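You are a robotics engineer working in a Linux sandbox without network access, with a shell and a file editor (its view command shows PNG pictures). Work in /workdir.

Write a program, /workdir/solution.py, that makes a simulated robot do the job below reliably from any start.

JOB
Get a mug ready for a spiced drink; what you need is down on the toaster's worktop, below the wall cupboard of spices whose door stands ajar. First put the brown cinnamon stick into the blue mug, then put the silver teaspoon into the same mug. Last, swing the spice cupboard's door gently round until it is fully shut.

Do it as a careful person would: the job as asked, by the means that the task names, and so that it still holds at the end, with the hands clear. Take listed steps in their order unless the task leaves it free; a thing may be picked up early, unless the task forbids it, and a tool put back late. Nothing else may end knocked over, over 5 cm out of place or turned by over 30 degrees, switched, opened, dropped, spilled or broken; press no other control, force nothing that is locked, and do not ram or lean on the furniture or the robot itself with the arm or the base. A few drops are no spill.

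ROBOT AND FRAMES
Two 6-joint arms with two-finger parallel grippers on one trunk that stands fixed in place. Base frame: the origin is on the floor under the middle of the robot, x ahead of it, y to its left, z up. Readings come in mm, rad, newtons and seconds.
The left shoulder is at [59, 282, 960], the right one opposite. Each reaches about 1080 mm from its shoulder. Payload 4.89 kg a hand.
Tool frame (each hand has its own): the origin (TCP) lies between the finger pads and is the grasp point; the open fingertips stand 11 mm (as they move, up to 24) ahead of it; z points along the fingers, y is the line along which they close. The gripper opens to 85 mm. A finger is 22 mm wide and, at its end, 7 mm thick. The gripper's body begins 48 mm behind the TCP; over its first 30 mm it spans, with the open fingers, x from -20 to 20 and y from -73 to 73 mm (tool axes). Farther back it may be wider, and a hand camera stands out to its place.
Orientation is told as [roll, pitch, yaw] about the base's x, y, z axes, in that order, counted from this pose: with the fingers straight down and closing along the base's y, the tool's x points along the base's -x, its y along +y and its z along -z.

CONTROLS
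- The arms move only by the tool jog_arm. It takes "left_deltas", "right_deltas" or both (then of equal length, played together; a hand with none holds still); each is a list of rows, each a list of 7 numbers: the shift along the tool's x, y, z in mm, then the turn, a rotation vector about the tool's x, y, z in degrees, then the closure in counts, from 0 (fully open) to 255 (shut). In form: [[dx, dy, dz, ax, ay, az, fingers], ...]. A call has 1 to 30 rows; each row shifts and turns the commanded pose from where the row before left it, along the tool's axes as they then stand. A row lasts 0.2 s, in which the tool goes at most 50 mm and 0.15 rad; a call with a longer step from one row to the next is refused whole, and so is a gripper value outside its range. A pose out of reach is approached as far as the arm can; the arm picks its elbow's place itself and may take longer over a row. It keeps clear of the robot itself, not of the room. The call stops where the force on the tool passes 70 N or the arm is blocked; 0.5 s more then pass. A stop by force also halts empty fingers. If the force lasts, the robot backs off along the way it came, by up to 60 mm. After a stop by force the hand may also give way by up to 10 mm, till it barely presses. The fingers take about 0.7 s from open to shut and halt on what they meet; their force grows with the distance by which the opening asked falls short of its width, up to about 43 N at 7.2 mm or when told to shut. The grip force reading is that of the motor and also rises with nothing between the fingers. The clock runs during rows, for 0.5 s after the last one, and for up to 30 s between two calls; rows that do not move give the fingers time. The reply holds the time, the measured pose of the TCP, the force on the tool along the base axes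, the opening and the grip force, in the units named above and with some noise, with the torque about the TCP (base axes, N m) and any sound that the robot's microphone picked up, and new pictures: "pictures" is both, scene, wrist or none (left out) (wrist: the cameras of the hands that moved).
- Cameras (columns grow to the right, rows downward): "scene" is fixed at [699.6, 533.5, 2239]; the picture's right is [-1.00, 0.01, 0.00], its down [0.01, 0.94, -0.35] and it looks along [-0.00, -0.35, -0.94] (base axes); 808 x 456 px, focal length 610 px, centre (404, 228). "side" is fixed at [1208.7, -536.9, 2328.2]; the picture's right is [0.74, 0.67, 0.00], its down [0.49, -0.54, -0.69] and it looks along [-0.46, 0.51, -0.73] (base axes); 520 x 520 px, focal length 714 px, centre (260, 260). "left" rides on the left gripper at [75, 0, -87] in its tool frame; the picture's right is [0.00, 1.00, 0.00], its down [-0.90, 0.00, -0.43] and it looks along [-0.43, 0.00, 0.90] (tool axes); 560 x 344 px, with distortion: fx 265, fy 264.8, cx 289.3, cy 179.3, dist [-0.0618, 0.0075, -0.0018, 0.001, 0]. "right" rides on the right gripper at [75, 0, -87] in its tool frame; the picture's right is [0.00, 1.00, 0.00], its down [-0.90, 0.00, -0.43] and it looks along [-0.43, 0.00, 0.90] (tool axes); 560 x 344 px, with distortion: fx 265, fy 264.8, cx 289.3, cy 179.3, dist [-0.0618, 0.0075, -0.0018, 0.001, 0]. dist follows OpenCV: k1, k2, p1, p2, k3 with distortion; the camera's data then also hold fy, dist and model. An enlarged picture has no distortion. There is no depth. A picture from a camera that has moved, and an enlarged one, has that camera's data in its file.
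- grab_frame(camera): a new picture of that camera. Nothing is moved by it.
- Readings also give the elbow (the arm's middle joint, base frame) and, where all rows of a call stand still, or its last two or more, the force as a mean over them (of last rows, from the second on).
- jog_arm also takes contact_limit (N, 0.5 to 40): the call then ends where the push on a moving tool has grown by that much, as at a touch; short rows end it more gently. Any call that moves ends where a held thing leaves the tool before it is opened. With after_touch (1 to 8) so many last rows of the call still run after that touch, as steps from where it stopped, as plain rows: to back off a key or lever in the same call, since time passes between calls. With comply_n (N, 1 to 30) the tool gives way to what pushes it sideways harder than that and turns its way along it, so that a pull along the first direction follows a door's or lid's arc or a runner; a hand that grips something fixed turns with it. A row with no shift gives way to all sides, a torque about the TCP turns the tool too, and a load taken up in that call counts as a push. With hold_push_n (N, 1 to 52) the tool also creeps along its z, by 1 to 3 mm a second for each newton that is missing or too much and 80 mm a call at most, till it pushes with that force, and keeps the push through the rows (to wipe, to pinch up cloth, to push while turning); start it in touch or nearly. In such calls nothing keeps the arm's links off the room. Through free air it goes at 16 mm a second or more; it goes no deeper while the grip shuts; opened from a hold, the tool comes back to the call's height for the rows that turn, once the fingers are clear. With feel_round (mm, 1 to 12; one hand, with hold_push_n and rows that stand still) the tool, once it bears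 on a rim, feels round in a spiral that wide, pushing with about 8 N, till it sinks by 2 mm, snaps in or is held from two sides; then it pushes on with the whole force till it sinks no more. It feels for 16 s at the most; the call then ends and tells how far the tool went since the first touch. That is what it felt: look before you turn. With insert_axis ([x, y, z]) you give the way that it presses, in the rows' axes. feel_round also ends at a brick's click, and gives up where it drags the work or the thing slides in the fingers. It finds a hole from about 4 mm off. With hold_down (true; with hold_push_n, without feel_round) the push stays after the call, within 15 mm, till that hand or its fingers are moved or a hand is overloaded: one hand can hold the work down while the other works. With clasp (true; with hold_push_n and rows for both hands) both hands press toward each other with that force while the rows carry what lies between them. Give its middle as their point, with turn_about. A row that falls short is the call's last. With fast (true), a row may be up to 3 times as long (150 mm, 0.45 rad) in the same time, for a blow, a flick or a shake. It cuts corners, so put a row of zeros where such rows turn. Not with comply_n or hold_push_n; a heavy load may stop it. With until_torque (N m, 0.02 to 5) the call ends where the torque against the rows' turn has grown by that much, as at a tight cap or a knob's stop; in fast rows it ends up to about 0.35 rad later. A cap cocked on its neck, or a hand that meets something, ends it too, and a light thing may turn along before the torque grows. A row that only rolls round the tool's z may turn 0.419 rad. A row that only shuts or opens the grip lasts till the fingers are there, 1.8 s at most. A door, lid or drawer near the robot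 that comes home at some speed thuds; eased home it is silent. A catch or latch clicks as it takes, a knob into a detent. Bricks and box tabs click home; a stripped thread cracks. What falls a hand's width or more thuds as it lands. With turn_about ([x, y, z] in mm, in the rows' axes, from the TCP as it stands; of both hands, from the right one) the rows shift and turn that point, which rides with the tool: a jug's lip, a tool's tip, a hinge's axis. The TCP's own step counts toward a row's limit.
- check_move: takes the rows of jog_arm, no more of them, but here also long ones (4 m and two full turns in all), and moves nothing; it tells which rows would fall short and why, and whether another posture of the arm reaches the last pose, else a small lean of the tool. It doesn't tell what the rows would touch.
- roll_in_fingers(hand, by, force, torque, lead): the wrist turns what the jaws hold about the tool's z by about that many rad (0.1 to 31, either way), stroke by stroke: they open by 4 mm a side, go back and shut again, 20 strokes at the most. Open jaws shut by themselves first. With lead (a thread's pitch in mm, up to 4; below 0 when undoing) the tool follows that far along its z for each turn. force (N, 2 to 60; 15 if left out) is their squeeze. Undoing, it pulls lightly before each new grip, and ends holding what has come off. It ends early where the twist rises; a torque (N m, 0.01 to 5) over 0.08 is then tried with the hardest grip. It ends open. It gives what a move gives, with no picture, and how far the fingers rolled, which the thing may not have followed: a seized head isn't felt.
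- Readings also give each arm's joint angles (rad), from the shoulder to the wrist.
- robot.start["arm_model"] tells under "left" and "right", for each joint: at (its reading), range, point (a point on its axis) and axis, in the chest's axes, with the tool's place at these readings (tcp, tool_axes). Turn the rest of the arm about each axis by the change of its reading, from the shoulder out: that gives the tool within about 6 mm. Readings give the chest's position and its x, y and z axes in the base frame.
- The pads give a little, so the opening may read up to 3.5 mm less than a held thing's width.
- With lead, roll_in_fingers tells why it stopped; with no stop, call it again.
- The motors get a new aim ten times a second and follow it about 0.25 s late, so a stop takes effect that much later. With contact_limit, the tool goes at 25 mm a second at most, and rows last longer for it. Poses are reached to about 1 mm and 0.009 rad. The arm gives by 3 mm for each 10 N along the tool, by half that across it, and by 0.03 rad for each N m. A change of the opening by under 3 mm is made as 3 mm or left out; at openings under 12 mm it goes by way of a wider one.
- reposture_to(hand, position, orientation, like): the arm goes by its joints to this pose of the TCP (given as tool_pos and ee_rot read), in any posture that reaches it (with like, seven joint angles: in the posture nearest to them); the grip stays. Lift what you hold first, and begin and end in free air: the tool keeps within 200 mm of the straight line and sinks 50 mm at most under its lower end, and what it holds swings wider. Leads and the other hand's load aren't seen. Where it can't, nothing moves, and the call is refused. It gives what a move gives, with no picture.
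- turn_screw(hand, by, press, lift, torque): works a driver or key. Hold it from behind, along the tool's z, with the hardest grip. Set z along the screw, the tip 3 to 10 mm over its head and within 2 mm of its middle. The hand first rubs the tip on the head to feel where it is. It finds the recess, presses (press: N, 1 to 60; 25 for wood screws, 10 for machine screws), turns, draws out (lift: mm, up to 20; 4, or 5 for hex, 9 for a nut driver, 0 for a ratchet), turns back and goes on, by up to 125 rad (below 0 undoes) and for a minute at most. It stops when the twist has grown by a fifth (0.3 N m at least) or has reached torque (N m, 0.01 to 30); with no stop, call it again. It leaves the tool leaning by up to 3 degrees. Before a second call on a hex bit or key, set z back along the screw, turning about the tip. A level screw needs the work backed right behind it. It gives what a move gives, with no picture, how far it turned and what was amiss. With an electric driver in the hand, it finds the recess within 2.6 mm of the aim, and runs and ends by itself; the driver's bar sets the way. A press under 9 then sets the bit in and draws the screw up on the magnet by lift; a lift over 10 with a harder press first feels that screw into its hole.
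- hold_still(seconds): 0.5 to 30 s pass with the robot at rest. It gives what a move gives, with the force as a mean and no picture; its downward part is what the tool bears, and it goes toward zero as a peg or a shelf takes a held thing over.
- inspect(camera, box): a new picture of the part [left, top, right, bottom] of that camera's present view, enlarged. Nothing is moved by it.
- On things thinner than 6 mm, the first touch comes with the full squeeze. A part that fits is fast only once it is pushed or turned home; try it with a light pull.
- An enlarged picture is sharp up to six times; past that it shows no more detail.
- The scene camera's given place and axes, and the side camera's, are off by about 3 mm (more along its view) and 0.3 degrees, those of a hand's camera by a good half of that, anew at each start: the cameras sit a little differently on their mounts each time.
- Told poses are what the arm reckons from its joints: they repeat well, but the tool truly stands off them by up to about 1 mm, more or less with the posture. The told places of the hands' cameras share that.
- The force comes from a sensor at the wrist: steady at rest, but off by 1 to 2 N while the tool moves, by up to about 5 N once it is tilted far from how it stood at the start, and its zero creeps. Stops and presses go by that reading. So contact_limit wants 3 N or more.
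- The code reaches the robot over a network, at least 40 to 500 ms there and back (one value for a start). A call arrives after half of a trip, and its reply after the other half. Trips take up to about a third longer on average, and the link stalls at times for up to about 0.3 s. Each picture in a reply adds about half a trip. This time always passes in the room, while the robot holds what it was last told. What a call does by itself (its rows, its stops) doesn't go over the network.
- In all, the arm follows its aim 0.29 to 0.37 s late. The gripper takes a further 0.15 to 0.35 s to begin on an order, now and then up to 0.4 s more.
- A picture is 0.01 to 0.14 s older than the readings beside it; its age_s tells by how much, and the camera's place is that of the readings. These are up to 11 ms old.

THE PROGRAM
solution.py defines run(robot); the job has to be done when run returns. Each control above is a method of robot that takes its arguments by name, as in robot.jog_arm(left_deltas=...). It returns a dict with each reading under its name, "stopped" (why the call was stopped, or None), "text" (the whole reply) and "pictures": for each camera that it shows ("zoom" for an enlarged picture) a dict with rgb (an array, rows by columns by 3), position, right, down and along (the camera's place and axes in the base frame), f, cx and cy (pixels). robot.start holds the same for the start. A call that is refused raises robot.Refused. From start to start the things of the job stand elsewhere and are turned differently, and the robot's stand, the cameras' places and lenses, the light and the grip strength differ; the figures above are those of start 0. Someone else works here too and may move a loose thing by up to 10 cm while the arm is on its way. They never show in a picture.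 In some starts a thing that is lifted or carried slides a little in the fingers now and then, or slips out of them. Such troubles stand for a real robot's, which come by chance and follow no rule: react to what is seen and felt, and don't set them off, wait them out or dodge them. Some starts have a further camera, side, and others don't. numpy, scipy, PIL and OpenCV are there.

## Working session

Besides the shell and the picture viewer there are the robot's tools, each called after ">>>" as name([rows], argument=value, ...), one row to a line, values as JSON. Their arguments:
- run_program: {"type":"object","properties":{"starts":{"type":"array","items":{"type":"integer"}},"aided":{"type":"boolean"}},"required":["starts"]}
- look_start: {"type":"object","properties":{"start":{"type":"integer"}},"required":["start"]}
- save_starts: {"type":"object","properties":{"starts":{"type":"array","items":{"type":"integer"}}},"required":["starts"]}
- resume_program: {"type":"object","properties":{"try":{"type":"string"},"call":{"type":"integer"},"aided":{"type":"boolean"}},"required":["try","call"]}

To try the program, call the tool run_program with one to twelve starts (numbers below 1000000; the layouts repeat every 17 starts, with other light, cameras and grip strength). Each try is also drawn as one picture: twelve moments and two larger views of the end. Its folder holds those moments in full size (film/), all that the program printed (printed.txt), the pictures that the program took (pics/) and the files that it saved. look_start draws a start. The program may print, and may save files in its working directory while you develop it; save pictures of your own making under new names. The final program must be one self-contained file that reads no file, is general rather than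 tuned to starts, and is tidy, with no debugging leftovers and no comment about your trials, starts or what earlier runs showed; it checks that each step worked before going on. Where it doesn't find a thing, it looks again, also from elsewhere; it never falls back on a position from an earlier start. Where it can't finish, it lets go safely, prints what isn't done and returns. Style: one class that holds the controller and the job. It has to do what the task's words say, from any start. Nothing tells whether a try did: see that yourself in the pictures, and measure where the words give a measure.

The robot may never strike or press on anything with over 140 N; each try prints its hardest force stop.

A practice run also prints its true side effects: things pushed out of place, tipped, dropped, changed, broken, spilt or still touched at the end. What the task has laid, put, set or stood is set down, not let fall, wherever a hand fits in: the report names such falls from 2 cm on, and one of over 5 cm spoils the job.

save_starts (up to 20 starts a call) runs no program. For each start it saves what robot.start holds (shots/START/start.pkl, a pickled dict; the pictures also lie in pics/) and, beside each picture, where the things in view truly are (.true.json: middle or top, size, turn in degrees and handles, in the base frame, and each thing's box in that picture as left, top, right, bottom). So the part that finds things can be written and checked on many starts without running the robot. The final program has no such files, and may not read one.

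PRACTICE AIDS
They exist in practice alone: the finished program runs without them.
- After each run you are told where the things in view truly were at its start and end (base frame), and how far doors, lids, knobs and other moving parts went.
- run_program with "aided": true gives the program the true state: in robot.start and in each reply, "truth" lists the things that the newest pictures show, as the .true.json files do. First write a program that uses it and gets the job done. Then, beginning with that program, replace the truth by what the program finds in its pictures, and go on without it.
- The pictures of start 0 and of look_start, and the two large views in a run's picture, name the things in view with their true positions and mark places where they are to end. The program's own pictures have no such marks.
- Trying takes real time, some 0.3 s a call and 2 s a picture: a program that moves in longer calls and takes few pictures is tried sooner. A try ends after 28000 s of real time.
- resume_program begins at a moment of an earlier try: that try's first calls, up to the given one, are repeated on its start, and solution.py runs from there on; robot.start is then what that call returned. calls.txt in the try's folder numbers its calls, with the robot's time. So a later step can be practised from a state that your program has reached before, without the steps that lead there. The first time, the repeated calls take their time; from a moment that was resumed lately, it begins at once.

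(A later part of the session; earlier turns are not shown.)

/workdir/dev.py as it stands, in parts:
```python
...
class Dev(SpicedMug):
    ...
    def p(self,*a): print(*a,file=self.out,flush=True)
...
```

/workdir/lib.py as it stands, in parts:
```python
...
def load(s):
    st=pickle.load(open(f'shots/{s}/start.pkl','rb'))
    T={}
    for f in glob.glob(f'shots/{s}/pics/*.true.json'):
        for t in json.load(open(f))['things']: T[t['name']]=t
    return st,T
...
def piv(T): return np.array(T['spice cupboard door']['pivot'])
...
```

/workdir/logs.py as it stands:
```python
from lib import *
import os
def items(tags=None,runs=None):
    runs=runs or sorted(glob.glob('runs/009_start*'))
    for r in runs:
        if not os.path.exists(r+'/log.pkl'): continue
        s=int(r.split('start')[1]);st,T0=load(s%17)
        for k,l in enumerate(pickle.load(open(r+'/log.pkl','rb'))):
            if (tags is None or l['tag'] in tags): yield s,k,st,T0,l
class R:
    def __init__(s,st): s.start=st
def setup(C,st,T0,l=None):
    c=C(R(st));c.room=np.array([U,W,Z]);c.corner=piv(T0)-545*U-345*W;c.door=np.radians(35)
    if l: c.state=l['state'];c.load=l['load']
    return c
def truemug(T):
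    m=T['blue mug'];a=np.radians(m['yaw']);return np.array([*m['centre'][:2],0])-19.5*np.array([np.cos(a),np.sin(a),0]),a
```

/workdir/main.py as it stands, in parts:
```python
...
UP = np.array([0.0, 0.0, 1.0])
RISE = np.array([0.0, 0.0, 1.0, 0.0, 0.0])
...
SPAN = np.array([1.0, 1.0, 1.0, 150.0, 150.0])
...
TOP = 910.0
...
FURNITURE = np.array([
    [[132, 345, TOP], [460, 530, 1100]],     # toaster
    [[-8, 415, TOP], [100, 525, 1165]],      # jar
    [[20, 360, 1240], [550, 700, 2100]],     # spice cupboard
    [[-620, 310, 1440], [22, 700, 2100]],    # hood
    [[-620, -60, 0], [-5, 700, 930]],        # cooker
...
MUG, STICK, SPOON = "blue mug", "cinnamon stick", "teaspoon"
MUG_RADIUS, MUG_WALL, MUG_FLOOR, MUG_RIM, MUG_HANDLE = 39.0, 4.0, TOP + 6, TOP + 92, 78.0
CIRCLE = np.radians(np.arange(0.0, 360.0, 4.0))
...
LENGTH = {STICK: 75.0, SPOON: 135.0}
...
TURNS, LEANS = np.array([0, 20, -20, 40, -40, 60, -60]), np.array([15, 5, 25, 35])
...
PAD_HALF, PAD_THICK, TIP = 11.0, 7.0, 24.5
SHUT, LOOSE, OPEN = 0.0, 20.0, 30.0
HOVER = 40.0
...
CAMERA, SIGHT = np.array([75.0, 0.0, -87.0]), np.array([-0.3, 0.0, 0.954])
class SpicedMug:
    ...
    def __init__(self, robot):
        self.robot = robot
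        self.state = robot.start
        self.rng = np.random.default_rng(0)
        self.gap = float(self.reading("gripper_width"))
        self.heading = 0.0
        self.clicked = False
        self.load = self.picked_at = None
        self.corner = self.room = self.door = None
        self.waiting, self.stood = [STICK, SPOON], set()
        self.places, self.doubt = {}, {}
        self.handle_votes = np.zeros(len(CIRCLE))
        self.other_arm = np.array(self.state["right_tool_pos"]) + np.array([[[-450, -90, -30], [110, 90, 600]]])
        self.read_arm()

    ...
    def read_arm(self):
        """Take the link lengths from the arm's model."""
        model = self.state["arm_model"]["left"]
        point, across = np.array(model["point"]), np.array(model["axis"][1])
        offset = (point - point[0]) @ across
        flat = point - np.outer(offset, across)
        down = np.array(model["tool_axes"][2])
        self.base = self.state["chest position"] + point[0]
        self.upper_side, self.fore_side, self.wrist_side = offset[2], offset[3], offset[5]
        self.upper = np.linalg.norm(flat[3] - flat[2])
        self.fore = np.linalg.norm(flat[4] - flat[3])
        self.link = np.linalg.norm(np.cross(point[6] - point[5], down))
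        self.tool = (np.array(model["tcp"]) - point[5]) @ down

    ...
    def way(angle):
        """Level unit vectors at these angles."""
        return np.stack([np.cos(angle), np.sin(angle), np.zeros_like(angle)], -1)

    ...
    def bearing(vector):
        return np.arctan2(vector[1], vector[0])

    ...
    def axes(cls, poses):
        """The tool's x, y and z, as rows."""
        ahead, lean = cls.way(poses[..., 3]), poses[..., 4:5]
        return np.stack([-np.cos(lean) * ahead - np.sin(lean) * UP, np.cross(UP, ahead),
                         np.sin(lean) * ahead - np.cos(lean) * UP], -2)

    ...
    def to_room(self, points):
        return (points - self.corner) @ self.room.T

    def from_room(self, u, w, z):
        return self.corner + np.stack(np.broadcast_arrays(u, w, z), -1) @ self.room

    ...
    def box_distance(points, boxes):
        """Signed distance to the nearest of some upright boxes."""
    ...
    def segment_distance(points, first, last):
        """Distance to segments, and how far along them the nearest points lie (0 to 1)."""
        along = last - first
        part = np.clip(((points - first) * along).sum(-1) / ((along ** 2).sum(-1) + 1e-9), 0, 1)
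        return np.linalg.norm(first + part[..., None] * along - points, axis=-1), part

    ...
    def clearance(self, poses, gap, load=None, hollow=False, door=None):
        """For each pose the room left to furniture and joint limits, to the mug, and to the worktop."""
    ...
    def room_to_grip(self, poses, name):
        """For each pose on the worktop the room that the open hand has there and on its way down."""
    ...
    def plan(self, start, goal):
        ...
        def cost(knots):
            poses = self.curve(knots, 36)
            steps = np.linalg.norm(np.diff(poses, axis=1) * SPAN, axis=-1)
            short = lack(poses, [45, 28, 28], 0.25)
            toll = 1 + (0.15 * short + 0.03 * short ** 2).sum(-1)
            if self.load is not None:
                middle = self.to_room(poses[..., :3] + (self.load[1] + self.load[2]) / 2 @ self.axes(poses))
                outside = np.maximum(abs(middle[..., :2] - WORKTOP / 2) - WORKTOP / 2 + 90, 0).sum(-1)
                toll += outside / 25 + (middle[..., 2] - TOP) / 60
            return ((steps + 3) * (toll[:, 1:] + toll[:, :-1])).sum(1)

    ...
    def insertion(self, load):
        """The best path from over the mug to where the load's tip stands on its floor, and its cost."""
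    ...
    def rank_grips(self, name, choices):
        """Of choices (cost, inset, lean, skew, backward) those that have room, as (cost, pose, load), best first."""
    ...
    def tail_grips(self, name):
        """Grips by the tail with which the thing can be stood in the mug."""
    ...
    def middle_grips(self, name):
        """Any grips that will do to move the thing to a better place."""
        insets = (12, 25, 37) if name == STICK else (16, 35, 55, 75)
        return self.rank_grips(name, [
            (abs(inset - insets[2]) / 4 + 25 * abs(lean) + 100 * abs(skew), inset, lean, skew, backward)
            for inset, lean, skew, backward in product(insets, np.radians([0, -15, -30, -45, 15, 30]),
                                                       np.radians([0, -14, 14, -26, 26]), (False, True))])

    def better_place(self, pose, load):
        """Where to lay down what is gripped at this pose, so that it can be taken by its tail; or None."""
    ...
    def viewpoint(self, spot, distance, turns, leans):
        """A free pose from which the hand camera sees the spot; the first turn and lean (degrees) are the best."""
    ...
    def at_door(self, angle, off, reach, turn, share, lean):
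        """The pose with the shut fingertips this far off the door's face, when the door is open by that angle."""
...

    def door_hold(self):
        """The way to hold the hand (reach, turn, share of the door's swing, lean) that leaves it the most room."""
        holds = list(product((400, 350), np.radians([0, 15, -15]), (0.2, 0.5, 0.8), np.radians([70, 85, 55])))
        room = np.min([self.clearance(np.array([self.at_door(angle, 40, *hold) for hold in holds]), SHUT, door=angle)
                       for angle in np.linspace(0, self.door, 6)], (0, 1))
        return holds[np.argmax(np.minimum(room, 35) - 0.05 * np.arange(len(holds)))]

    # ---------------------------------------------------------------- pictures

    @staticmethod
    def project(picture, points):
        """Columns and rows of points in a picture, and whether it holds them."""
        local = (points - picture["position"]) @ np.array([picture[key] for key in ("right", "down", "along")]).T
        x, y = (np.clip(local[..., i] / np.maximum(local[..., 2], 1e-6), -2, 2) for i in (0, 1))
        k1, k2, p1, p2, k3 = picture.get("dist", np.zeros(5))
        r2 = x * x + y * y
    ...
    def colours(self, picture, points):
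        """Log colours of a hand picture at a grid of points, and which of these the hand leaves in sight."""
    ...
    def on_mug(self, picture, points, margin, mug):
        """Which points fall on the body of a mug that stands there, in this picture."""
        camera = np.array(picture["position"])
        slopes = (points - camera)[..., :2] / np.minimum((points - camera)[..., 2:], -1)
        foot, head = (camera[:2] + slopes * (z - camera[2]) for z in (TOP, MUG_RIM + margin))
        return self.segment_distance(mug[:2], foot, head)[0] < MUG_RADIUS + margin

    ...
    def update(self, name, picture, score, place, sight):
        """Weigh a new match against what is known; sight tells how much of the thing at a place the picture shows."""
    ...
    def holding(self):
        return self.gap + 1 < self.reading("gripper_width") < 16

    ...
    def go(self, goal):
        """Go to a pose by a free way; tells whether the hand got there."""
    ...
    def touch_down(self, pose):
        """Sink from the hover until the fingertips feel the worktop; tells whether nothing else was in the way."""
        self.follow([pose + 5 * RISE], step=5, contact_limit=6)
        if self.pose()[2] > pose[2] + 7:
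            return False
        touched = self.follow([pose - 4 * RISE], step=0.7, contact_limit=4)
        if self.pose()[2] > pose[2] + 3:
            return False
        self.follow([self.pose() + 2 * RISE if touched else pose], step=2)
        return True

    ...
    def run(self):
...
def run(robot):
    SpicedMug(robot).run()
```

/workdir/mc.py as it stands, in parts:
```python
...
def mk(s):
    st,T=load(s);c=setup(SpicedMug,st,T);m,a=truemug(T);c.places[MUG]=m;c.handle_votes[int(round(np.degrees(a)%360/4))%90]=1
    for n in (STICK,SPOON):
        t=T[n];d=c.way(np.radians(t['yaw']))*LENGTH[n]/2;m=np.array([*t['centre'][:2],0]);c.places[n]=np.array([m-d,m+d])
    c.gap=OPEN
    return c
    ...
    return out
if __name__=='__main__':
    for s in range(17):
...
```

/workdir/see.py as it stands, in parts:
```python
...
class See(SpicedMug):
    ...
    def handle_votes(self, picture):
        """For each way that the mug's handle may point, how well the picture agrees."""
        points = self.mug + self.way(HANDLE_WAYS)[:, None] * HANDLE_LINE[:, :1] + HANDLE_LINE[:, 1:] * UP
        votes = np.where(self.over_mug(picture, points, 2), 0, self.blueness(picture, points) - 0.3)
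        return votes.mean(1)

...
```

```bash
cd /workdir && cat > sim.py <<'E'
"""logic simulator: true geometry instead of pictures"""
from logs import *
from main import *
import main,time,sys,io,contextlib
from multiprocessing import Pool
ST={}
class Rob:
    class Refused(Exception): pass
    def __init__(s,st): s.start=st
class Sim(SpicedMug):
    def __init__(s,seed,trouble=True):
        s.r=r=np.random.default_rng(seed);k=int(r.choice([0,5,4]))
        if k not in ST: ST[k]=load(k)
        st,T=ST[k];s.P=np.array([513,282,1230,0,0.]);s.w=85.;super().__init__(Rob(st))
        s.room=np.array([U,W,Z]);s.corner=piv(T)-545*U-345*W;s.door=np.radians(35)
        s.ev=[];s.held=None;s.inmug=set();s.minc=np.array([99.,99,99]);s.true={};s.t=0
        s.mug=s.from_room(r.uniform(35,290),r.uniform(45,260),0.);s.handle=r.uniform(0,2*np.pi)
        for n in (STICK,SPOON):
            while True:
                e=s.ends(n,s.from_room(r.uniform(60,485),r.uniform(25,270),0.),r.uniform(0,6.3))
                if s.free(n,e,25): break
            s.true[n]=e
        s.mover=r.choice([STICK,SPOON,MUG,'no']) if trouble else 'no';s.slips=int(r.choice([0,1,2])) if trouble else 0
        s.pic0=dict(st['pictures']['left']);s.pic0['rgb']=np.zeros_like(s.pic0['rgb'])
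    def ends(s,n,m,a): return m+np.outer([-.5,.5],s.way(a))*LENGTH[n]
    def mugd(s,pts,mug=None):
        mug=s.mug if mug is None else mug
        return np.minimum(np.linalg.norm(pts-mug,axis=1)-39,s.segment_distance(pts,mug,mug+75*s.way(s.handle))[0]-6).min()
    def free(s,n,e,m):
        q=s.to_room(e);c=q.mean(0)
        if (q[:,:2]<-2).any() or (q[:,0]>505).any() or (q[:,1]>335).any() or c[0]<20 or c[0]>485 or c[1]<20: return False
        pts=np.linspace(*e,15)
        if s.mugd(pts)<m+4: return False
        return all(s.segment_distance(pts,*o)[0].min()>m+8 for k,o in s.true.items() if k!=n)
    def reading(s,n):
        if n=='gripper_width': return s.w
        if n=='tool_pos': return s.P[:3].copy()
    def tool_axes(s): return s.axes(s.P)
    def pose(s): return s.P.copy()
    def find_room(s): s.observe()
    def shut_door(s):
        s.gap=SHUT;h=s.door_hold()
        if not s.go(s.at_door(s.door,45,*h)): raise RuntimeError('door')
        s.ev.append('DONE')
    def observe(s,picture=None):
        ax=s.tool_axes();p=dict(s.pic0);p['position']=s.P[:3]+CAMERA@ax
        p['right'],p['down'],p['along']=np.array([[0,1,0],[-.9,0,-.43],[-.43,0,.9]])@ax;seen=[]
        def vis(pts,lying):
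            ok=s.colours(p,pts[None])[1][0]
            if lying:
                ok&=~s.on_mug(p,pts,4,s.mug)
                for part in (0.0,.15,.3,.45,.6): ok&=s.box_distance(s.to_room(pts+part*(p['position']-pts)),FURNITURE[:2])>10
            return ok.mean()
        f=lambda at: vis(at+MUG_RIM*UP+MUG_RADIUS*s.way(CIRCLE),False)
        if s.update(MUG,p,.8*f(s.mug),s.mug.copy(),f): seen.append(MUG);s.handle_votes[int(s.handle/np.radians(4))%90]+=.3
        f=lambda at: vis(np.linspace(*at,20)+(TOP+4)*UP,True)
        for n in s.waiting:
            if s.load is not None and s.load[0]==n: continue
            e=s.true.get(n)
            if e is not None and n==STICK and n in s.places and np.abs(s.places[n]-e).max()>np.abs(s.places[n]-e[::-1]).max(): e=s.true[n]=e[::-1]
            if s.update(n,p,0 if e is None else .8*f(e),np.zeros((2,3)) if e is None else e.copy(),f): seen.append(n)
        s.ev.append('o');return p,seen
    def shows_in_mug(s,n,p): return n in s.inmug
    def drop(s,spread):
        n,tip,tail=s.held;e=s.P[:3]+np.array([tip,tail])@s.tool_axes();m=e.mean(0)*[1,1,0];s.held=None
        if np.linalg.norm(e[0,:2]-s.mug[:2])<33: s.inmug.add(n);s.ev.append('IN');return
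        for k in range(300):
            q=s.ends(n,m+np.append(s.r.normal(size=2),0)*spread*(1+k/30),s.bearing(e[1]-e[0])+s.r.normal()*spread/40)
            if s.free(n,q,0) or spread==0: break
        s.true[n]=q
        if spread: s.ev.append('SLIP(%s over %s)'%(n[:4],s.to_room(m)[:2].round()))
    def set_gap(s,gap):
        s.gap=gap
        if gap<15 and s.load is not None:
            n=s.load[0];e=s.P[:3]+np.array(s.load[1:])@s.tool_axes()
            if n in s.true and np.linalg.norm((e.mean(0)-s.true[n].mean(0))[:2])<15: s.held=s.load;del s.true[n];s.ev.append('GRIP'+n[:4]);s.slip_at=s.t+s.r.uniform(0,900) if s.slips else 1e9
        elif s.held: s.drop(0)
        s.jog(0)
    def jog(s,rows,**o):
        s.w=10 if s.held else s.gap
        if not s.holding(): s.load=None
    def follow(s,path,step=26,**o):
        path=np.vstack([s.P,path]);d=np.r_[0,np.cumsum(np.linalg.norm(np.diff(path,axis=0)*SPAN,axis=1)+1e-6)]
        ms=np.linspace(0,d[-1],int(d[-1]/10)+2);Q=np.stack([np.interp(ms,d,c) for c in path.T],1)
        keep=s.places,s.handle_votes;s.places={MUG:s.mug};s.handle_votes=np.zeros(90);s.handle_votes[int(s.handle/np.radians(4))%90]=1
        c=s.clearance(Q,s.gap,s.load,hollow=True).min(1);s.places,s.handle_votes=keep
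        if (c[:2]<[8,0]).any() and 'contact_limit' not in o: s.ev.append('CLOSE%s@%s'%(c[:2].round(),sys._getframe(1).f_code.co_name))
        for q in Q:
            s.P=q;s.t+=10
            if s.held and s.t>s.slip_at:
                s.slips-=1;s.drop(20);s.jog(0);return 'slip'
        n=s.mover
        if n==MUG and s.load is not None and np.linalg.norm(s.P[:3]-s.mug-MUG_RIM*UP)<220 and not s.inmug:
            for _ in range(100):
                m=s.mug+s.way(s.r.uniform(0,6.3))*s.r.uniform(50,100);q=s.to_room(m)
                if 35<q[0]<465 and 35<q[1]<290 and all(s.mugd(np.linspace(*e,15),m)>15 for e in s.true.values()): s.mug=m;s.ev.append('MOVEDmug');break
            s.mover='no'
        if n in s.true and np.linalg.norm(s.P[:3]-s.true[n].mean(0)-TOP*UP)<100:
            for _ in range(100):
                e=s.ends(n,s.true[n].mean(0)+s.way(s.r.uniform(0,6.3))*s.r.uniform(60,100),s.bearing(s.true[n][1]-s.true[n][0])+s.r.uniform(-.26,.26))
                if s.free(n,e,8): s.true[n]=e;s.ev.append('MOVED'+n[:4]);break
            s.mover='no'
        s.jog(0)
    def plan(s,a,b):
        r=super().plan(a,b)
        if r is None: s.ev.append('NOPLAN:'+sys._getframe(2).f_code.co_name)
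        return r
    def lay_down(s,p): s.ev.append('lay');super().lay_down(p)
def one(seed):
    cv2.setNumThreads(1);s=Sim(seed);o=io.StringIO();t=time.time()
    with contextlib.redirect_stdout(o): s.run()
    ok='DONE' in s.ev and len(s.inmug)==2
    info=' mug %s h%.0f '%(s.to_room(s.mug)[:2].round(),np.degrees(s.handle)+45)+' '.join('%s %s'%(n[:4],s.to_room(e)[:,:2].round().tolist()) for n,e in s.true.items())
    line='%d %s %.0fs '%(seed,'ok' if ok else 'FAIL',time.time()-t)+' '.join(s.ev).replace(' o','o')+('' if ok else ' || '+o.getvalue().strip().split('Reason')[-1]+info)
    print(line,flush=True)
if __name__=='__main__':
    a=[int(x) for x in sys.argv[1:]]
    with Pool(2) as P: P.map(one,range(a[0],a[1]) if len(a)==2 else a,1)
E
OMP_NUM_THREADS=1 OPENBLAS_NUM_THREADS=1 timeout 560 python3 sim.py 0 60 > sim1.txt 2>&1; wc -l sim1.txt; grep -c " ok " sim1.txt; grep -v " ok " sim1.txt | cut -c1-400; grep CLOSE sim1.txt | cut -c1-300; head -20 sim1.txt | cut -c1-250
```

```text
60 sim1.txt
55
3 FAIL 7s ooo MOVEDcinnoo GRIPcinn SLIP(cinnover [ 22. 153.])oo || : the hand has no room to take the cinnamon stick. mug [ 95. 217.] h255 teas [[120.0, 94.0], [254.0, 110.0]] cinn [[7.0, 142.0], [45.0, 206.0]]
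7 FAIL 47s ooooo GRIPcinn MOVEDmug lay CLOSE[ 31. -11.]@go CLOSE[ 54. -13.]@touch_down CLOSE[ 32. -13.]@rise CLOSE[ 32. -12.]@goo CLOSE[47. -9.]@goo CLOSE[43. -9.]@goo CLOSE[43. -3.]@goo GRIPcinn CLOSE[44. -5.]@rise lay NOPLAN:<genexpr> NOPLAN:<genexpr> CLOSE[58. -5.]@touch_downoooooooooooooooooooooooooooooooooooooooooooooooooooooooooooo || : the cinnamon stick could not be held. mug [335. 173.] h
12 FAIL 6s oo MOVEDteasooo GRIPcinno INo || : the hand has no room to take the teaspoon. mug [276.  86.] h110 teas [[347.0, 126.0], [229.0, 191.0]]
30 FAIL 6s ooo MOVEDcinnooo GRIPcinn SLIP(cinnover [106.  89.])o || : the hand has no room to take the cinnamon stick. mug [144.  65.] h258 teas [[100.0, 170.0], [233.0, 195.0]] cinn [[74.0, 70.0], [127.0, 124.0]]
42 FAIL 53s oooooo GRIPcinn SLIP(cinnover [135. 105.])oooo GRIPcinno INooooooooooooooooooooooooooooooooooooooooooooo || : the teaspoon could not be held. mug [147. 230.] h296 teas [[209.0, 319.0], [226.0, 185.0]]
0 ok 9s ooo GRIPcinn MOVEDmugooo INoo GRIPteaso IN CLOSE[ 30. -28.]@stand_in_mugo DONE
1 ok 13s ooooooo GRIPcinn MOVEDmug SLIP(cinnover [154. 183.])ooo GRIPcinno INoo GRIPteaso IN CLOSE[ 42. -25.]@stand_in_mugo DONE
2 ok 11s ooooo GRIPcinno INo MOVEDteasooo GRIPteaso IN CLOSE[ 67. -27.]@stand_in_mugo DONE
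4 ok 12s ooooo GRIPcinno INoo GRIPteas SLIP(teasover [356. 200.])oo GRIPteaso IN CLOSE[ 53. -28.]@stand_in_mugo DONE
5 ok 12s ooooo GRIPcinno INoo GRIPteas layooo GRIPteaso IN CLOSE[ 62. -27.]@stand_in_mugo DONE
6 ok 13s ooooo GRIPcinn SLIP(cinnover [83. 81.])ooo GRIPcinn MOVEDmugoo INoo GRIPteaso IN CLOSE[ 30. -28.]@stand_in_mugo DONE
8 ok 21s oooo GRIPcinn layooooo GRIPcinn SLIP(cinnover [387. -19.])oo GRIPcinn layoooo GRIPcinno INo MOVEDteasooo GRIPteaso IN CLOSE[ 51. -28.]@stand_in_mugo DONE
9 ok 13s oooo GRIPcinno INoo GRIPteaso SLIP(teasover [110. 174.])oo GRIPteaso IN CLOSE[ 53. -18.]@stand_in_mugo DONE
7 FAIL 47s ooooo GRIPcinn MOVEDmug lay CLOSE[ 31. -11.]@go CLOSE[ 54. -13.]@touch_down CLOSE[ 32. -13.]@rise CLOSE[ 32. -12.]@goo CLOSE[47. -9.]@goo CLOSE[43. -9.]@goo CLOSE[43. -3.]@goo GRIPcinn CLOSE[44. -5.]@rise lay NOPLAN:<genexpr> NOPLAN:<genexpr> CLOSE[58. -5.]@touch_downooooooooooooooooooooo
10 ok 9s ooooo GRIPcinno INoo GRIPteaso IN CLOSE[ 25. -32.]@stand_in_mugo DONE
11 ok 20s ooo MOVEDcinnooo GRIPcinn SLIP(cinnover [79. 61.])oooo GRIPcinn SLIP(cinnover [114. 139.])oo GRIPcinno INoo GRIPteas layoo GRIPteaso IN CLOSE[ 57. -27.]@stand_in_mugo DONE
13 ok 12s ooooo GRIPcinn SLIP(cinnover [ 99. 246.])ooo GRIPcinno INoo GRIPteaso IN CLOSE[ 55. -27.]@stand_in_mugo DONE
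14 ok 9s oooo GRIPcinno INoo GRIPteaso IN CLOSE[ 61. -27.]@stand_in_mugo DONE
16 ok 12s oooo GRIPcinn MOVEDmugoo INoo GRIPteas layoo GRIPteaso IN CLOSE[ 45. -27.]@stand_in_mugo DONE
15 ok 16s ooooo GRIPcinn MOVEDmug CLOSE[34. -3.]@go SLIP(cinnover [337.  40.])ooo GRIPcinn SLIP(cinnover [328.  28.])oooo GRIPcinno INoo GRIPteaso IN CLOSE[ 47. -27.]@stand_in_mugo DONE
17 ok 16s oooo GRIPcinn SLIP(cinnover [ 54. 141.])ooo GRIPcinn layoo GRIPcinno INoo GRIPteaso IN CLOSE[ 32. -28.]@stand_in_mugo DONE
18 ok 19s ooooooo GRIPcinn SLIP(cinnover [134.   7.])oooo GRIPcinn SLIP(cinnover [182.  59.])oooo GRIPcinno INo MOVEDteasoo GRIPteaso IN CLOSE[ 40. -32.]@stand_in_mugo DONE
19 ok 14s oooo GRIPcinno SLIP(cinnover [243.  77.])oo MOVEDteas GRIPcinn SLIP(cinnover [233.  52.])oo GRIPcinno INoo GRIPteaso IN CLOSE[ 36. -32.]@stand_in_mugo DONE
20 ok 11s oo MOVEDteasooo GRIPcinn SLIP(cinnover [234.  43.])oo GRIPcinno INoo GRIPteaso IN CLOSE[ 41. -27.]@stand_in_mugo DONE
21 ok 14s ooooo GRIPcinn layoo GRIPcinn SLIP(cinnover [199.  71.])oo GRIPcinno INoo GRIPteaso IN CLOSE[ 32. -32.]@stand_in_mugo DONE
22 ok 14s oooo GRIPcinn SLIP(cinnover [237. 269.])oooo GRIPcinno INo MOVEDteasoo GRIPteaso IN CLOSE[ 50. -27.]@stand_in_mugo DONE
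23 ok 16s oooo GRIPcinn MOVEDmug SLIP(cinnover [152. 145.])ooo GRIPcinno INoooooooooo GRIPteaso IN CLOSE[ 34. -27.]@stand_in_mugo DONE
24 ok 14s oo MOVEDteasoo GRIPcinn layoo GRIPcinno INoo GRIPteas layoo GRIPteaso IN CLOSE[ 39. -27.]@stand_in_mugo DONE
25 ok 11s oooo MOVEDcinnoooo GRIPcinno INoo GRIPteaso IN CLOSE[ 42. -27.]@stand_in_mugo DONE
26 ok 18s o MOVEDteasooo GRIPcinn SLIP(cinnover [303. 116.])ooo GRIPcinn SLIP(cinnover [221.  91.])oo GRIPcinno INoo GRIPteas layoo GRIPteaso IN CLOSE[ 30. -27.]@stand_in_mugo DONE
28 ok 12s oooo GRIPcinn SLIP(cinnover [ 62. 106.])ooo GRIPcinno INoo GRIPteaso IN CLOSE[ 45. -28.]@stand_in_mugo DONE
27 ok 20s oooooo GRIPcinn SLIP(cinnover [120. -38.])oo GRIPcinn CLOSE[14. -5.]@rise MOVEDmug SLIP(cinnover [22. 54.])oooooo GRIPcinno INooo GRIPteas layoo GRIPteaso IN CLOSE[ 51. -27.]@stand_in_mugo DONE
29 ok 11s ooo MOVEDcinnooo GRIPcinno INoo GRIPteaso IN CLOSE[ 41. -32.]@stand_in_mugo DONE
31 ok 10s ooooo GRIPcinno INoo GRIPteaso IN CLOSE[ 94. -25.]@stand_in_mugo DONE
32 ok 15s oooo MOVEDcinnooo GRIPcinn lay SLIP(cinnover [330. 160.])oo GRIPcinno INoo GRIPteaso IN CLOSE[ 39. -27.]@stand_in_mugo DONE
33 ok 12s ooooo GRIPcinno INo MOVEDteasooo GRIPteaso IN CLOSE[ 32. -27.]@stand_in_mugo DONE
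35 ok 10s oo MOVEDteasooo GRIPcinno INoo GRIPteaso IN CLOSE[ 29. -28.]@stand_in_mugo DONE
34 ok 14s oo MOVEDcinnooooo GRIPcinno INoo GRIPteas layooo GRIPteaso IN CLOSE[ 41. -27.]@stand_in_mugo DONE
36 ok 19s ooo MOVEDcinnooo GRIPcinn SLIP(cinnover [142. 113.])ooo GRIPcinn SLIP(cinnover [117.  98.])ooo GRIPcinno INoo GRIPteaso IN CLOSE[ 29. -28.]@stand_in_mugo DONE
37 ok 19s ooooo GRIPcinn MOVEDmug CLOSE[36. -8.]@gooo SLIP(cinnover [148.  92.])ooo GRIPcinno INoo GRIPteas layooo GRIPteaso IN CLOSE[ 44. -27.]@stand_in_mugo DONE
39 ok 12s oooo GRIPcinn MOVEDmug SLIP(cinnover [113. -18.])ooo GRIPcinno INoo GRIPteaso IN CLOSE[ 30. -28.]@stand_in_mugo DONE
38 ok 18s oooo GRIPcinn SLIP(cinnover [456.  35.])ooo GRIPcinn SLIP(cinnover [124. 144.])ooo GRIPcinno INo MOVEDteasooo GRIPteaso IN CLOSE[ 32. -32.]@stand_in_mugo DONE
41 ok 10s ooooo GRIPcinno INoo GRIPteaso IN CLOSE[ 44. -28.]@stand_in_mugo DONE
40 ok 16s ooo GRIPcinn MOVEDmug layoo CLOSE[38. -2.]@goo CLOSE[69. -2.]@pick CLOSE[ 36. -11.]@touch_down GRIPcinn CLOSE[ 40. -10.]@rise CLOSE[46. -1.]@go SLIP(cinnover [123. 182.])oooo GRIPcinno INoo GRIPteaso IN CLOSE[ 55. -30.]@stand_in_mugo DONE
43 ok 13s ooo GRIPcinn MOVEDmugoo INoo GRIPteas layooo GRIPteaso IN CLOSE[ 54. -27.]@stand_in_mugo DONE
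44 ok 17s oooo MOVEDcinnoo GRIPcinn SLIP(cinnover [228. 124.])oo GRIPcinno INoo GRIPteas layoo GRIPteaso IN CLOSE[ 60. -27.]@stand_in_mugo DONE
45 ok 19s ooooo GRIPcinn SLIP(cinnover [277. 216.])oo GRIPcinn MOVEDmug SLIP(cinnover [109.  14.])ooooo GRIPcinno INoo GRIPteaso IN CLOSE[ 63. -27.]@stand_in_mugo DONE
46 ok 18s oooo GRIPcinn SLIP(cinnover [54. 18.])oo GRIPcinn CLOSE[ 30. -14.]@rise lay CLOSE[ 37. -14.]@go SLIP(cinnover [110.  63.])oo GRIPcinno INoo GRIPteas layoo GRIPteaso IN CLOSE[ 53. -27.]@stand_in_mugo DONE
47 ok 20s oooo GRIPcinn layooo GRIPcinn MOVEDmugo SLIP(cinnover [166. 150.])oo GRIPcinno INoooooooooo GRIPteaso IN CLOSE[ 67. -27.]@stand_in_mugo DONE
48 ok 12s ooooo GRIPcinno INo MOVEDteasoo GRIPteaso IN CLOSE[ 35. -27.]@stand_in_mugo DONE
49 ok 15s oooo GRIPcinno INo MOVEDteasoooo GRIPteas layoo GRIPteaso IN CLOSE[ 43. -28.]@stand_in_mugo DONE
50 ok 12s oooo GRIPcinno INoo GRIPteas SLIP(teasover [113.  52.])ooo GRIPteaso IN CLOSE[ 59. -27.]@stand_in_mugo DONE
52 ok 16s ooooo GRIPcinn MOVEDmug layoo GRIPcinn SLIP(cinnover [113.  16.])oooo GRIPcinno INoo GRIPteaso IN CLOSE[ 38. -28.]@stand_in_mugo DONE
51 ok 24s ooooo GRIPcinn SLIP(cinnover [162. 136.])ooooooooo GRIPcinno INoooooooooo GRIPteas layoo GRIPteaso IN CLOSE[ 47. -27.]@stand_in_mugo DONE
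53 ok 14s ooo MOVEDcinnooo GRIPcinn SLIP(cinnover [192.  64.])ooo GRIPcinno INoo GRIPteaso IN CLOSE[ 31. -28.]@stand_in_mugo DONE
54 ok 11s oo MOVEDcinnoo GRIPcinno INoo GRIPteaso IN CLOSE[ 65. -30.]@stand_in_mugo DONE
56 ok 17s ooooo GRIPcinn SLIP(cinnover [160. 107.])oo GRIPcinn MOVEDmug CLOSE[39. -6.]@go SLIP(cinnover [ 25. 230.])ooo GRIPcinn CLOSE[ 4. 13.]@rise layoo GRIPcinno INoo GRIPteaso IN CLOSE[ 68. -27.]@stand_in_mugo DONE
55 ok 18s oooo GRIPcinn layoooo GRIPcinn SLIP(cinnover [185. 187.])oo GRIPcinn SLIP(cinnover [ 51. 126.])ooo GRIPcinno INoo GRIPteaso IN CLOSE[ 56. -28.]@stand_in_mugo DONE
58 ok 8s oo MOVEDteasoo GRIPcinno INoo GRIPteas CLOSE[ 2. 64.]@riseo IN CLOSE[ 43. -27.]@stand_in_mugo DONE
57 ok 9s ooo GRIPcinn MOVEDmug CLOSE[26. -9.]@gooo INooo GRIPteaso IN CLOSE[ 84. -27.]@stand_in_mugo DONE
59 ok 11s oooo GRIPcinn SLIP(cinnover [241. 198.])oo GRIPcinn MOVEDmugoo INoo GRIPteaso IN CLOSE[ 39. -27.]@stand_in_mugo DONE
0 ok 9s ooo GRIPcinn MOVEDmugooo INoo GRIPteaso IN CLOSE[ 30. -28.]@stand_in_mugo DONE
1 ok 13s ooooooo GRIPcinn MOVEDmug SLIP(cinnover [154. 183.])ooo GRIPcinno INoo GRIPteaso IN CLOSE[ 42. -25.]@stand_in_mugo DONE
3 FAIL 7s ooo MOVEDcinnoo GRIPcinn SLIP(cinnover [ 22. 153.])oo || : the hand has no room to take the cinnamon stick. mug [ 95. 217.] h255 teas [[120.0, 94.0], [254.0, 110.0]] cinn [[7.0, 142.0], [45.0, 206.0]]
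2 ok 11s ooooo GRIPcinno INo MOVEDteasooo GRIPteaso IN CLOSE[ 67. -27.]@stand_in_mugo DONE
4 ok 12s ooooo GRIPcinno INoo GRIPteas SLIP(teasover [356. 200.])oo GRIPteaso IN CLOSE[ 53. -28.]@stand_in_mugo DONE
5 ok 12s ooooo GRIPcinno INoo GRIPteas layooo GRIPteaso IN CLOSE[ 62. -27.]@stand_in_mugo DONE
6 ok 13s ooooo GRIPcinn SLIP(cinnover [83. 81.])ooo GRIPcinn MOVEDmugoo INoo GRIPteaso IN CLOSE[ 30. -28.]@stand_in_mugo DONE
8 ok 21s oooo GRIPcinn layooooo GRIPcinn SLIP(cinnover [387. -19.])oo GRIPcinn layoooo GRIPcinno INo MOVEDteasooo GRIPteaso IN CLOSE[ 51. -28.]@stand_in_mugo DONE
9 ok 13s oooo GRIPcinno INoo GRIPteaso SLIP(teasover [110. 174.])oo GRIPteaso IN CLOSE[ 53. -18.]@stand_in_mugo DONE
7 FAIL 47s ooooo GRIPcinn MOVEDmug lay CLOSE[ 31. -11.]@go CLOSE[ 54. -13.]@touch_down CLOSE[ 32. -13.]@rise CLOSE[ 32. -12.]@goo CLOSE[47. -9.]@goo CLOSE[43. -9.]@goo CLOSE[43. -3.]@goo GRIPcinn CLOSE[44. -5.]@rise lay NOPLAN:<genexpr> NOPLAN:<genex
10 ok 9s ooooo GRIPcinno INoo GRIPteaso IN CLOSE[ 25. -32.]@stand_in_mugo DONE
12 FAIL 6s oo MOVEDteasooo GRIPcinno INo || : the hand has no room to take the teaspoon. mug [276.  86.] h110 teas [[347.0, 126.0], [229.0, 191.0]]
11 ok 20s ooo MOVEDcinnooo GRIPcinn SLIP(cinnover [79. 61.])oooo GRIPcinn SLIP(cinnover [114. 139.])oo GRIPcinno INoo GRIPteas layoo GRIPteaso IN CLOSE[ 57. -27.]@stand_in_mugo DONE
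13 ok 12s ooooo GRIPcinn SLIP(cinnover [ 99. 246.])ooo GRIPcinno INoo GRIPteaso IN CLOSE[ 55. -27.]@stand_in_mugo DONE
14 ok 9s oooo GRIPcinno INoo GRIPteaso IN CLOSE[ 61. -27.]@stand_in_mugo DONE
16 ok 12s oooo GRIPcinn MOVEDmugoo INoo GRIPteas layoo GRIPteaso IN CLOSE[ 45. -27.]@stand_in_mugo DONE
15 ok 16s ooooo GRIPcinn MOVEDmug CLOSE[34. -3.]@go SLIP(cinnover [337.  40.])ooo GRIPcinn SLIP(cinnover [328.  28.])oooo GRIPcinno INoo GRIPteaso IN CLOSE[ 47. -27.]@stand_in_mugo DONE
17 ok 16s oooo GRIPcinn SLIP(cinnover [ 54. 141.])ooo GRIPcinn layoo GRIPcinno INoo GRIPteaso IN CLOSE[ 32. -28.]@stand_in_mugo DONE
18 ok 19s ooooooo GRIPcinn SLIP(cinnover [134.   7.])oooo GRIPcinn SLIP(cinnover [182.  59.])oooo GRIPcinno INo MOVEDteasoo GRIPteaso IN CLOSE[ 40. -32.]@stand_in_mugo DONE
19 ok 14s oooo GRIPcinno SLIP(cinnover [243.  77.])oo MOVEDteas GRIPcinn SLIP(cinnover [233.  52.])oo GRIPcinno INoo GRIPteaso IN CLOSE[ 36. -32.]@stand_in_mugo DONE
```

```bash
cd /workdir && cat > t14.py <<'E'
from mc import *
from multiprocessing import Pool
def edge(c,path,l):
    d=np.r_[0,np.cumsum(np.maximum(np.linalg.norm(np.diff(path[:,:3],axis=0),axis=1),260*np.linalg.norm(np.diff(path[:,3:],axis=0),axis=1)))]
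    Q=np.stack([np.interp(np.arange(0,d[-1],5.),d,k) for k in path.T],1)
    m=c.to_room(Q[:,:3]+(l[1]+l[2])/2@c.axes(Q));ins=np.min([m[:,0]+8,m[:,1]+6,498-m[:,0]],0)
    return len(Q)*5,(ins<25).sum()*5,(ins<0).sum()*5,ins.min(),(m[:,2]-TOP).mean()
def one(s):
    c=mk(s);out=[]
    for n in (STICK,SPOON):
        g=c.tail_grips(n);c.load=None;c.gap=OPEN;t=time.time()
        if g:
            cost,p,l=g[0];c.load=l;c.gap=7;del c.places[n]
            ins=c.insertion(l)[0][0];v=c.viewpoint(c.places[MUG]+MUG_RIM*UP,180,TURNS+np.degrees(ins[3]-c.bearing(c.places[MUG]-c.base)),LEANS)
            pa=c.plan(p+HOVER*RISE,v)
        else:
            cost,p,l=c.middle_grips(n)[0];b=c.better_place(p,l);c.load=l;c.gap=7;del c.places[n];pa=c.plan(p+HOVER*RISE,b+HOVER*RISE)
        out.append((np.nan,)*6 if pa is None else edge(c,pa,l)+(time.time()-t,));c.load=None
    return out
if __name__=='__main__':
    with Pool(2) as P: O=np.array(P.map(one,range(17),1))
    np.set_printoptions(suppress=True,linewidth=200)
    if len(sys.argv)>1: print(np.c_[np.arange(17),O.reshape(17,-1).round()].astype(int))
    print('len,near,out,min,height,time',np.nanmean(O,0).round(1),'noplan',np.isnan(O[...,0]).sum())
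E
OMP_NUM_THREADS=1 OPENBLAS_NUM_THREADS=1 python3 t14.py v; grep -n -B3 -A6 "left the tool" runs/01[1-4]*/dev.txt | grep -E "left the tool|CHANGED" | cut -c1-200
```

```text
[[   0  390    0    0   43   91    1  635    0    0   31  104    1]
 [   1  695  265  110   -6   73    1  755    0    0   81  123    1]
 [   2  900    0    0   41   98    1  750    0    0   32   76    1]
 [   3  520    0    0   44  100    1  275    0    0  155   40    1]
 [   4  790  365  235  -19   73    1  590    0    0   35   85    1]
 [   5  750    0    0   42  101    1  685  375  220  -15   69    1]
 [   6 1010  110    0   21  115    2  960  435    0    8   95    1]
 [   7  830    0    0   96  127    1  690    0    0   67  121    1]
 [   8  365    0    0   36  109    1  440    0    0   62   64    3]
 [   9  930  115    0   15   76    1  410    0    0   61   86    1]
 [  10  660  415  310  -31   75    1  420    0    0   98   40    1]
 [  11  745    0    0   30   73    1  880  475  385  -37   73    1]
 [  12  595  285  110   -4   73    1  860    0    0   56  132    3]
 [  13  580    0    0   88   88    1  345    0    0   73   89    1]
 [  14  780  435  305  -17   71    1  550    0    0   48   40    1]
 [  15  665    0    0   99   77    1  930    0    0   49   94    1]
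 [  16  800    0    0  100   60    1  140    0    0   97   37    1]]
len,near,out,min,height,time [[706.2 117.1  62.9  34.1  87.1   0.9]
 [606.8  75.6  35.6  53.1  80.4   1.1]] noplan 0
runs/012_start12/dev.txt:48:t113 come_over_mug 21 [ 815.  330. 1021.] [ 90. -20.] w 0.0 24.7 row 5 (left hand): the held thing left the tool; the commanded p  
runs/013_start12/dev.txt-39-   CHANGED teaspoon [833.0, 236.0, 953.0] 72.0 -> [832.0, 268.0, 913.0] 92.0 1
runs/013_start12/dev.txt:40:t96 look_at 22 [ 822.  317. 1012.] [ 90. -20.] w 0.0 24.2 row 5 (left hand): the held thing left the tool; the commanded p  
runs/013_start3/dev.txt-61-   CHANGED teaspoon [819.0, 245.0, 952.0] 82.0 -> [768.0, 371.0, 913.0] 38.0 1
runs/013_start3/dev.txt:62:t143 look_at 20 [ 751.  388. 1057.] [37. -1.] w 0.0 30.2 row 12 (left hand): the held thing left the tool; the commanded   
runs/013_start3/dev.txt-96-   CHANGED teaspoon [814.0, 218.0, 948.0] 78.0 -> [815.0, 218.0, 913.0] 78.0 1
runs/013_start3/dev.txt:97:t211 touch_down 7 [819. 229. 942.] [-95. -45.] w 0.0 30.5 row 7 (left hand): the held thing left the tool; the commanded p  
runs/013_start3/dev.txt-99-   CHANGED teaspoon [815.0, 218.0, 913.0] 78.0 -> [811.0, 219.0, 913.0] 78.0 1
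```

```bash
cd /workdir && cp main.py main_v2.py && sed -i 's/out.append((np.nan,)\*6 if pa is None else edge(c,pa,l)+(time.time()-t,))/out.append((np.nan,)*6 if pa is None else edge(c,pa,l)+(c.clearance(pa,7,l)[0][20:-20].min(),))/' t14.py && export OMP_NUM_THREADS=1 OPENBLAS_NUM_THREADS=1 && python3 t14.py && sed -i 's|toll += outside / 25 + (middle\[..., 2\] - TOP) / 60|toll += outside / 25 + (np.maximum(outside - 50, 0) / 8) ** 2 + (middle[..., 2] - TOP) / 60|' main.py && python3 t14.py v
```

```text
len,near,out,min,height,time [[706.2 117.1  62.9  34.1  87.1  40.5]
 [606.8  75.6  35.6  53.1  80.4  42.7]] noplan 0
[[   0  395    0    0   42   91   47  480    0    0   33  108   43]
 [   1  940    0    0   38  121   38  685    0    0   86  137   43]
 [   2  800    0    0   41   73   31  740    0    0   32   81   49]
 [   3  515    0    0   47   97   31  275    0    0  155   40   44]
 [   4  900    0    0   31   78   30  420    0    0   52   96   35]
 [   5  670    0    0   42  103   46  715    0    0   36   87   39]
 [   6  690    0    0   57   91   29  810    0    0   45   49   26]
 [   7  835    0    0   94  124   42  730    0    0   62  126   47]
 [   8  375    0    0   36  110   45  420    0    0   63   67   35]
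 [   9  995   15    0   15   69   32  395    0    0   58   88   45]
 [  10  965    0    0   47  139   31  420    0    0   98   38   41]
 [  11  745    0    0   29   79   43  815    0    0   44   68   39]
 [  12 1090    0    0   41   85   35 1000    0    0   46  168   33]
 [  13  580    0    0   88   90   44  410    0    0   84  105   45]
 [  14  845    0    0   28   77   43  575    0    0   47   44   43]
 [  15  670    0    0   92   78   46  580    0    0   83   74   28]
 [  16  785    0    0   99   67   47  140    0    0   97   37   38]]
len,near,out,min,height,time [[752.6   0.9   0.   51.1  92.5  38.8]
 [565.3   0.    0.   66.   83.1  39.7]] noplan 0
```

```bash
cd /workdir && cat > t15.py <<'E'
from sim import *
class D(Sim):
    def pick(s,n,g):
        print('pick',n,np.degrees(g[0][1][3:]).round(),'in',round(np.linalg.norm(g[0][2][2]-[0,0,24.5])),'room',s.room_to_grip(g[0][1][None],n).round(),len(g));return super().pick(n,g)
    def update(s,n,p,sc,pl,f):
        r=super().update(n,p,sc,pl,f)
        if n in s.true: print('   ',sys._getframe(2).f_code.co_name,n,'%.2f'%sc,r)
        return r
s=D(int(sys.argv[1]));s.run();print(s.ev[-3:])
E
python3 t15.py 42 | sed -n 18,36p
```

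```text
    search cinnamon stick 0.80 True
    search teaspoon 0.56 True
pick cinnamon stick [-113.  -50.] in 16 room [36.] 20
    pick cinnamon stick 0.80 True
    pick teaspoon 0.64 True
    look_at teaspoon 0.16 False
    look_at teaspoon 0.16 False
pick teaspoon [-102.  -45.] in 24 room [11.] 1
    pick teaspoon 0.80 True
    search teaspoon 0.56 True
    look_at teaspoon 0.24 False
pick teaspoon [-102.  -45.] in 24 room [11.] 1
    pick teaspoon 0.80 True
    search teaspoon 0.56 True
    look_at teaspoon 0.24 False
pick teaspoon [-102.  -45.] in 24 room [11.] 1
    pick teaspoon 0.80 True
    search teaspoon 0.56 True
    look_at teaspoon 0.24 False
```

```bash
cd /workdir && python3 - <<'E'
import re
s=open('sim.py').read()
s=s.replace("np.linalg.norm((e.mean(0)-s.true[n].mean(0))[:2])<15","s.segment_distance(s.P[:3]*[1,1,0]+20*s.tool_axes()[2]*[1,1,0],*s.true[n])[0]<15")
s=s.replace("if (c[:2]<[8,0]).any() and 'contact_limit' not in o:","if (c[:2]<[8,0]).any() and 'contact_limit' not in o and sys._getframe(1).f_code.co_name!='stand_in_mug':")
open('sim.py','w').write(s)
E
cat > t16.py <<'E'
from sim import *
def case(seed):
    s=Sim(seed,False);n=(STICK,SPOON)[seed%2];del s.true[STICK]
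    if n==SPOON: del s.true[SPOON]
    while True:
        e=s.ends(n,s.mug+s.way(s.r.uniform(0,6.3))*s.r.uniform(40,150),s.r.uniform(0,6.3));d=s.mugd(np.linspace(*e,15))-4
        if s.free(n,e,0) and d<45: break
    s.true[n]=e;s.places={k:v for k,v in s.true.items()};s.places[MUG]=s.mug;s.handle_votes[int(s.handle/np.radians(4))%90]=1;s.gap=OPEN
    return s,n,d
def wide(s,name):
    insets = (6, 12, 25, 37) if name == STICK else (10, 16, 35, 55, 75)
    return s.rank_grips(name,[(0,inset, lean, skew, backward) for inset, lean, skew, backward in product(insets, np.radians([0, -15, -30, -45, -60, 15, 30,45]),np.radians([0, -14, 14, -26, 26]), (False, True))])
def press(s,name):
    e=s.places[name];P=[]
    for part,h,lean in product((.1,.3,.5,.7,.9),np.radians(range(-180,181,15)),np.radians([0,-15,-30,-45,15,30])):
        p=np.array([0,0,0,h,lean]);p[:3]=e[0]+part*(e[1]-e[0])+(TOP+8)*UP-np.array([np.clip(100*lean,-11,11),0,TIP])@s.axes(p);P.append(p)
    P=np.array(P);far,mug,_=s.clearance(P[:,None]+np.outer([0,20,40],RISE),0).min(-1)
    return np.minimum(far-10,mug).max()
def one(seed):
    s,n,d=case(seed);return seed%2,d,len(s.middle_grips(n))>0,len(wide(s,n))>0,press(s,n)
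if __name__=='__main__':
    with Pool(2) as P: O=np.array(P.map(one,range(400),1))
    for k in (0,1):
        for a,b in ((0,10),(10,20),(20,30),(30,45)):
            o=O[(O[:,0]==k)&(O[:,1]>=a)&(O[:,1]<b)];print(k,a,b,len(o),'mid %.2f wide %.2f press %.2f'%(o[:,2].mean(),o[:,3].mean(),(o[:,4]>3).mean()))
E
OMP_NUM_THREADS=1 OPENBLAS_NUM_THREADS=1 timeout 570 python3 t16.py
```

```text
0 0 10 44 mid 0.64 wide 0.68 press 0.89
0 10 20 56 mid 0.82 wide 0.82 press 0.96
0 20 30 38 mid 0.84 wide 0.89 press 0.95
0 30 45 62 mid 0.97 wide 0.97 press 1.00
1 0 10 61 mid 0.77 wide 0.80 press 1.00
1 10 20 50 mid 0.78 wide 0.84 press 1.00
1 20 30 31 mid 0.90 wide 0.94 press 0.97
1 30 45 58 mid 0.98 wide 0.98 press 1.00
```

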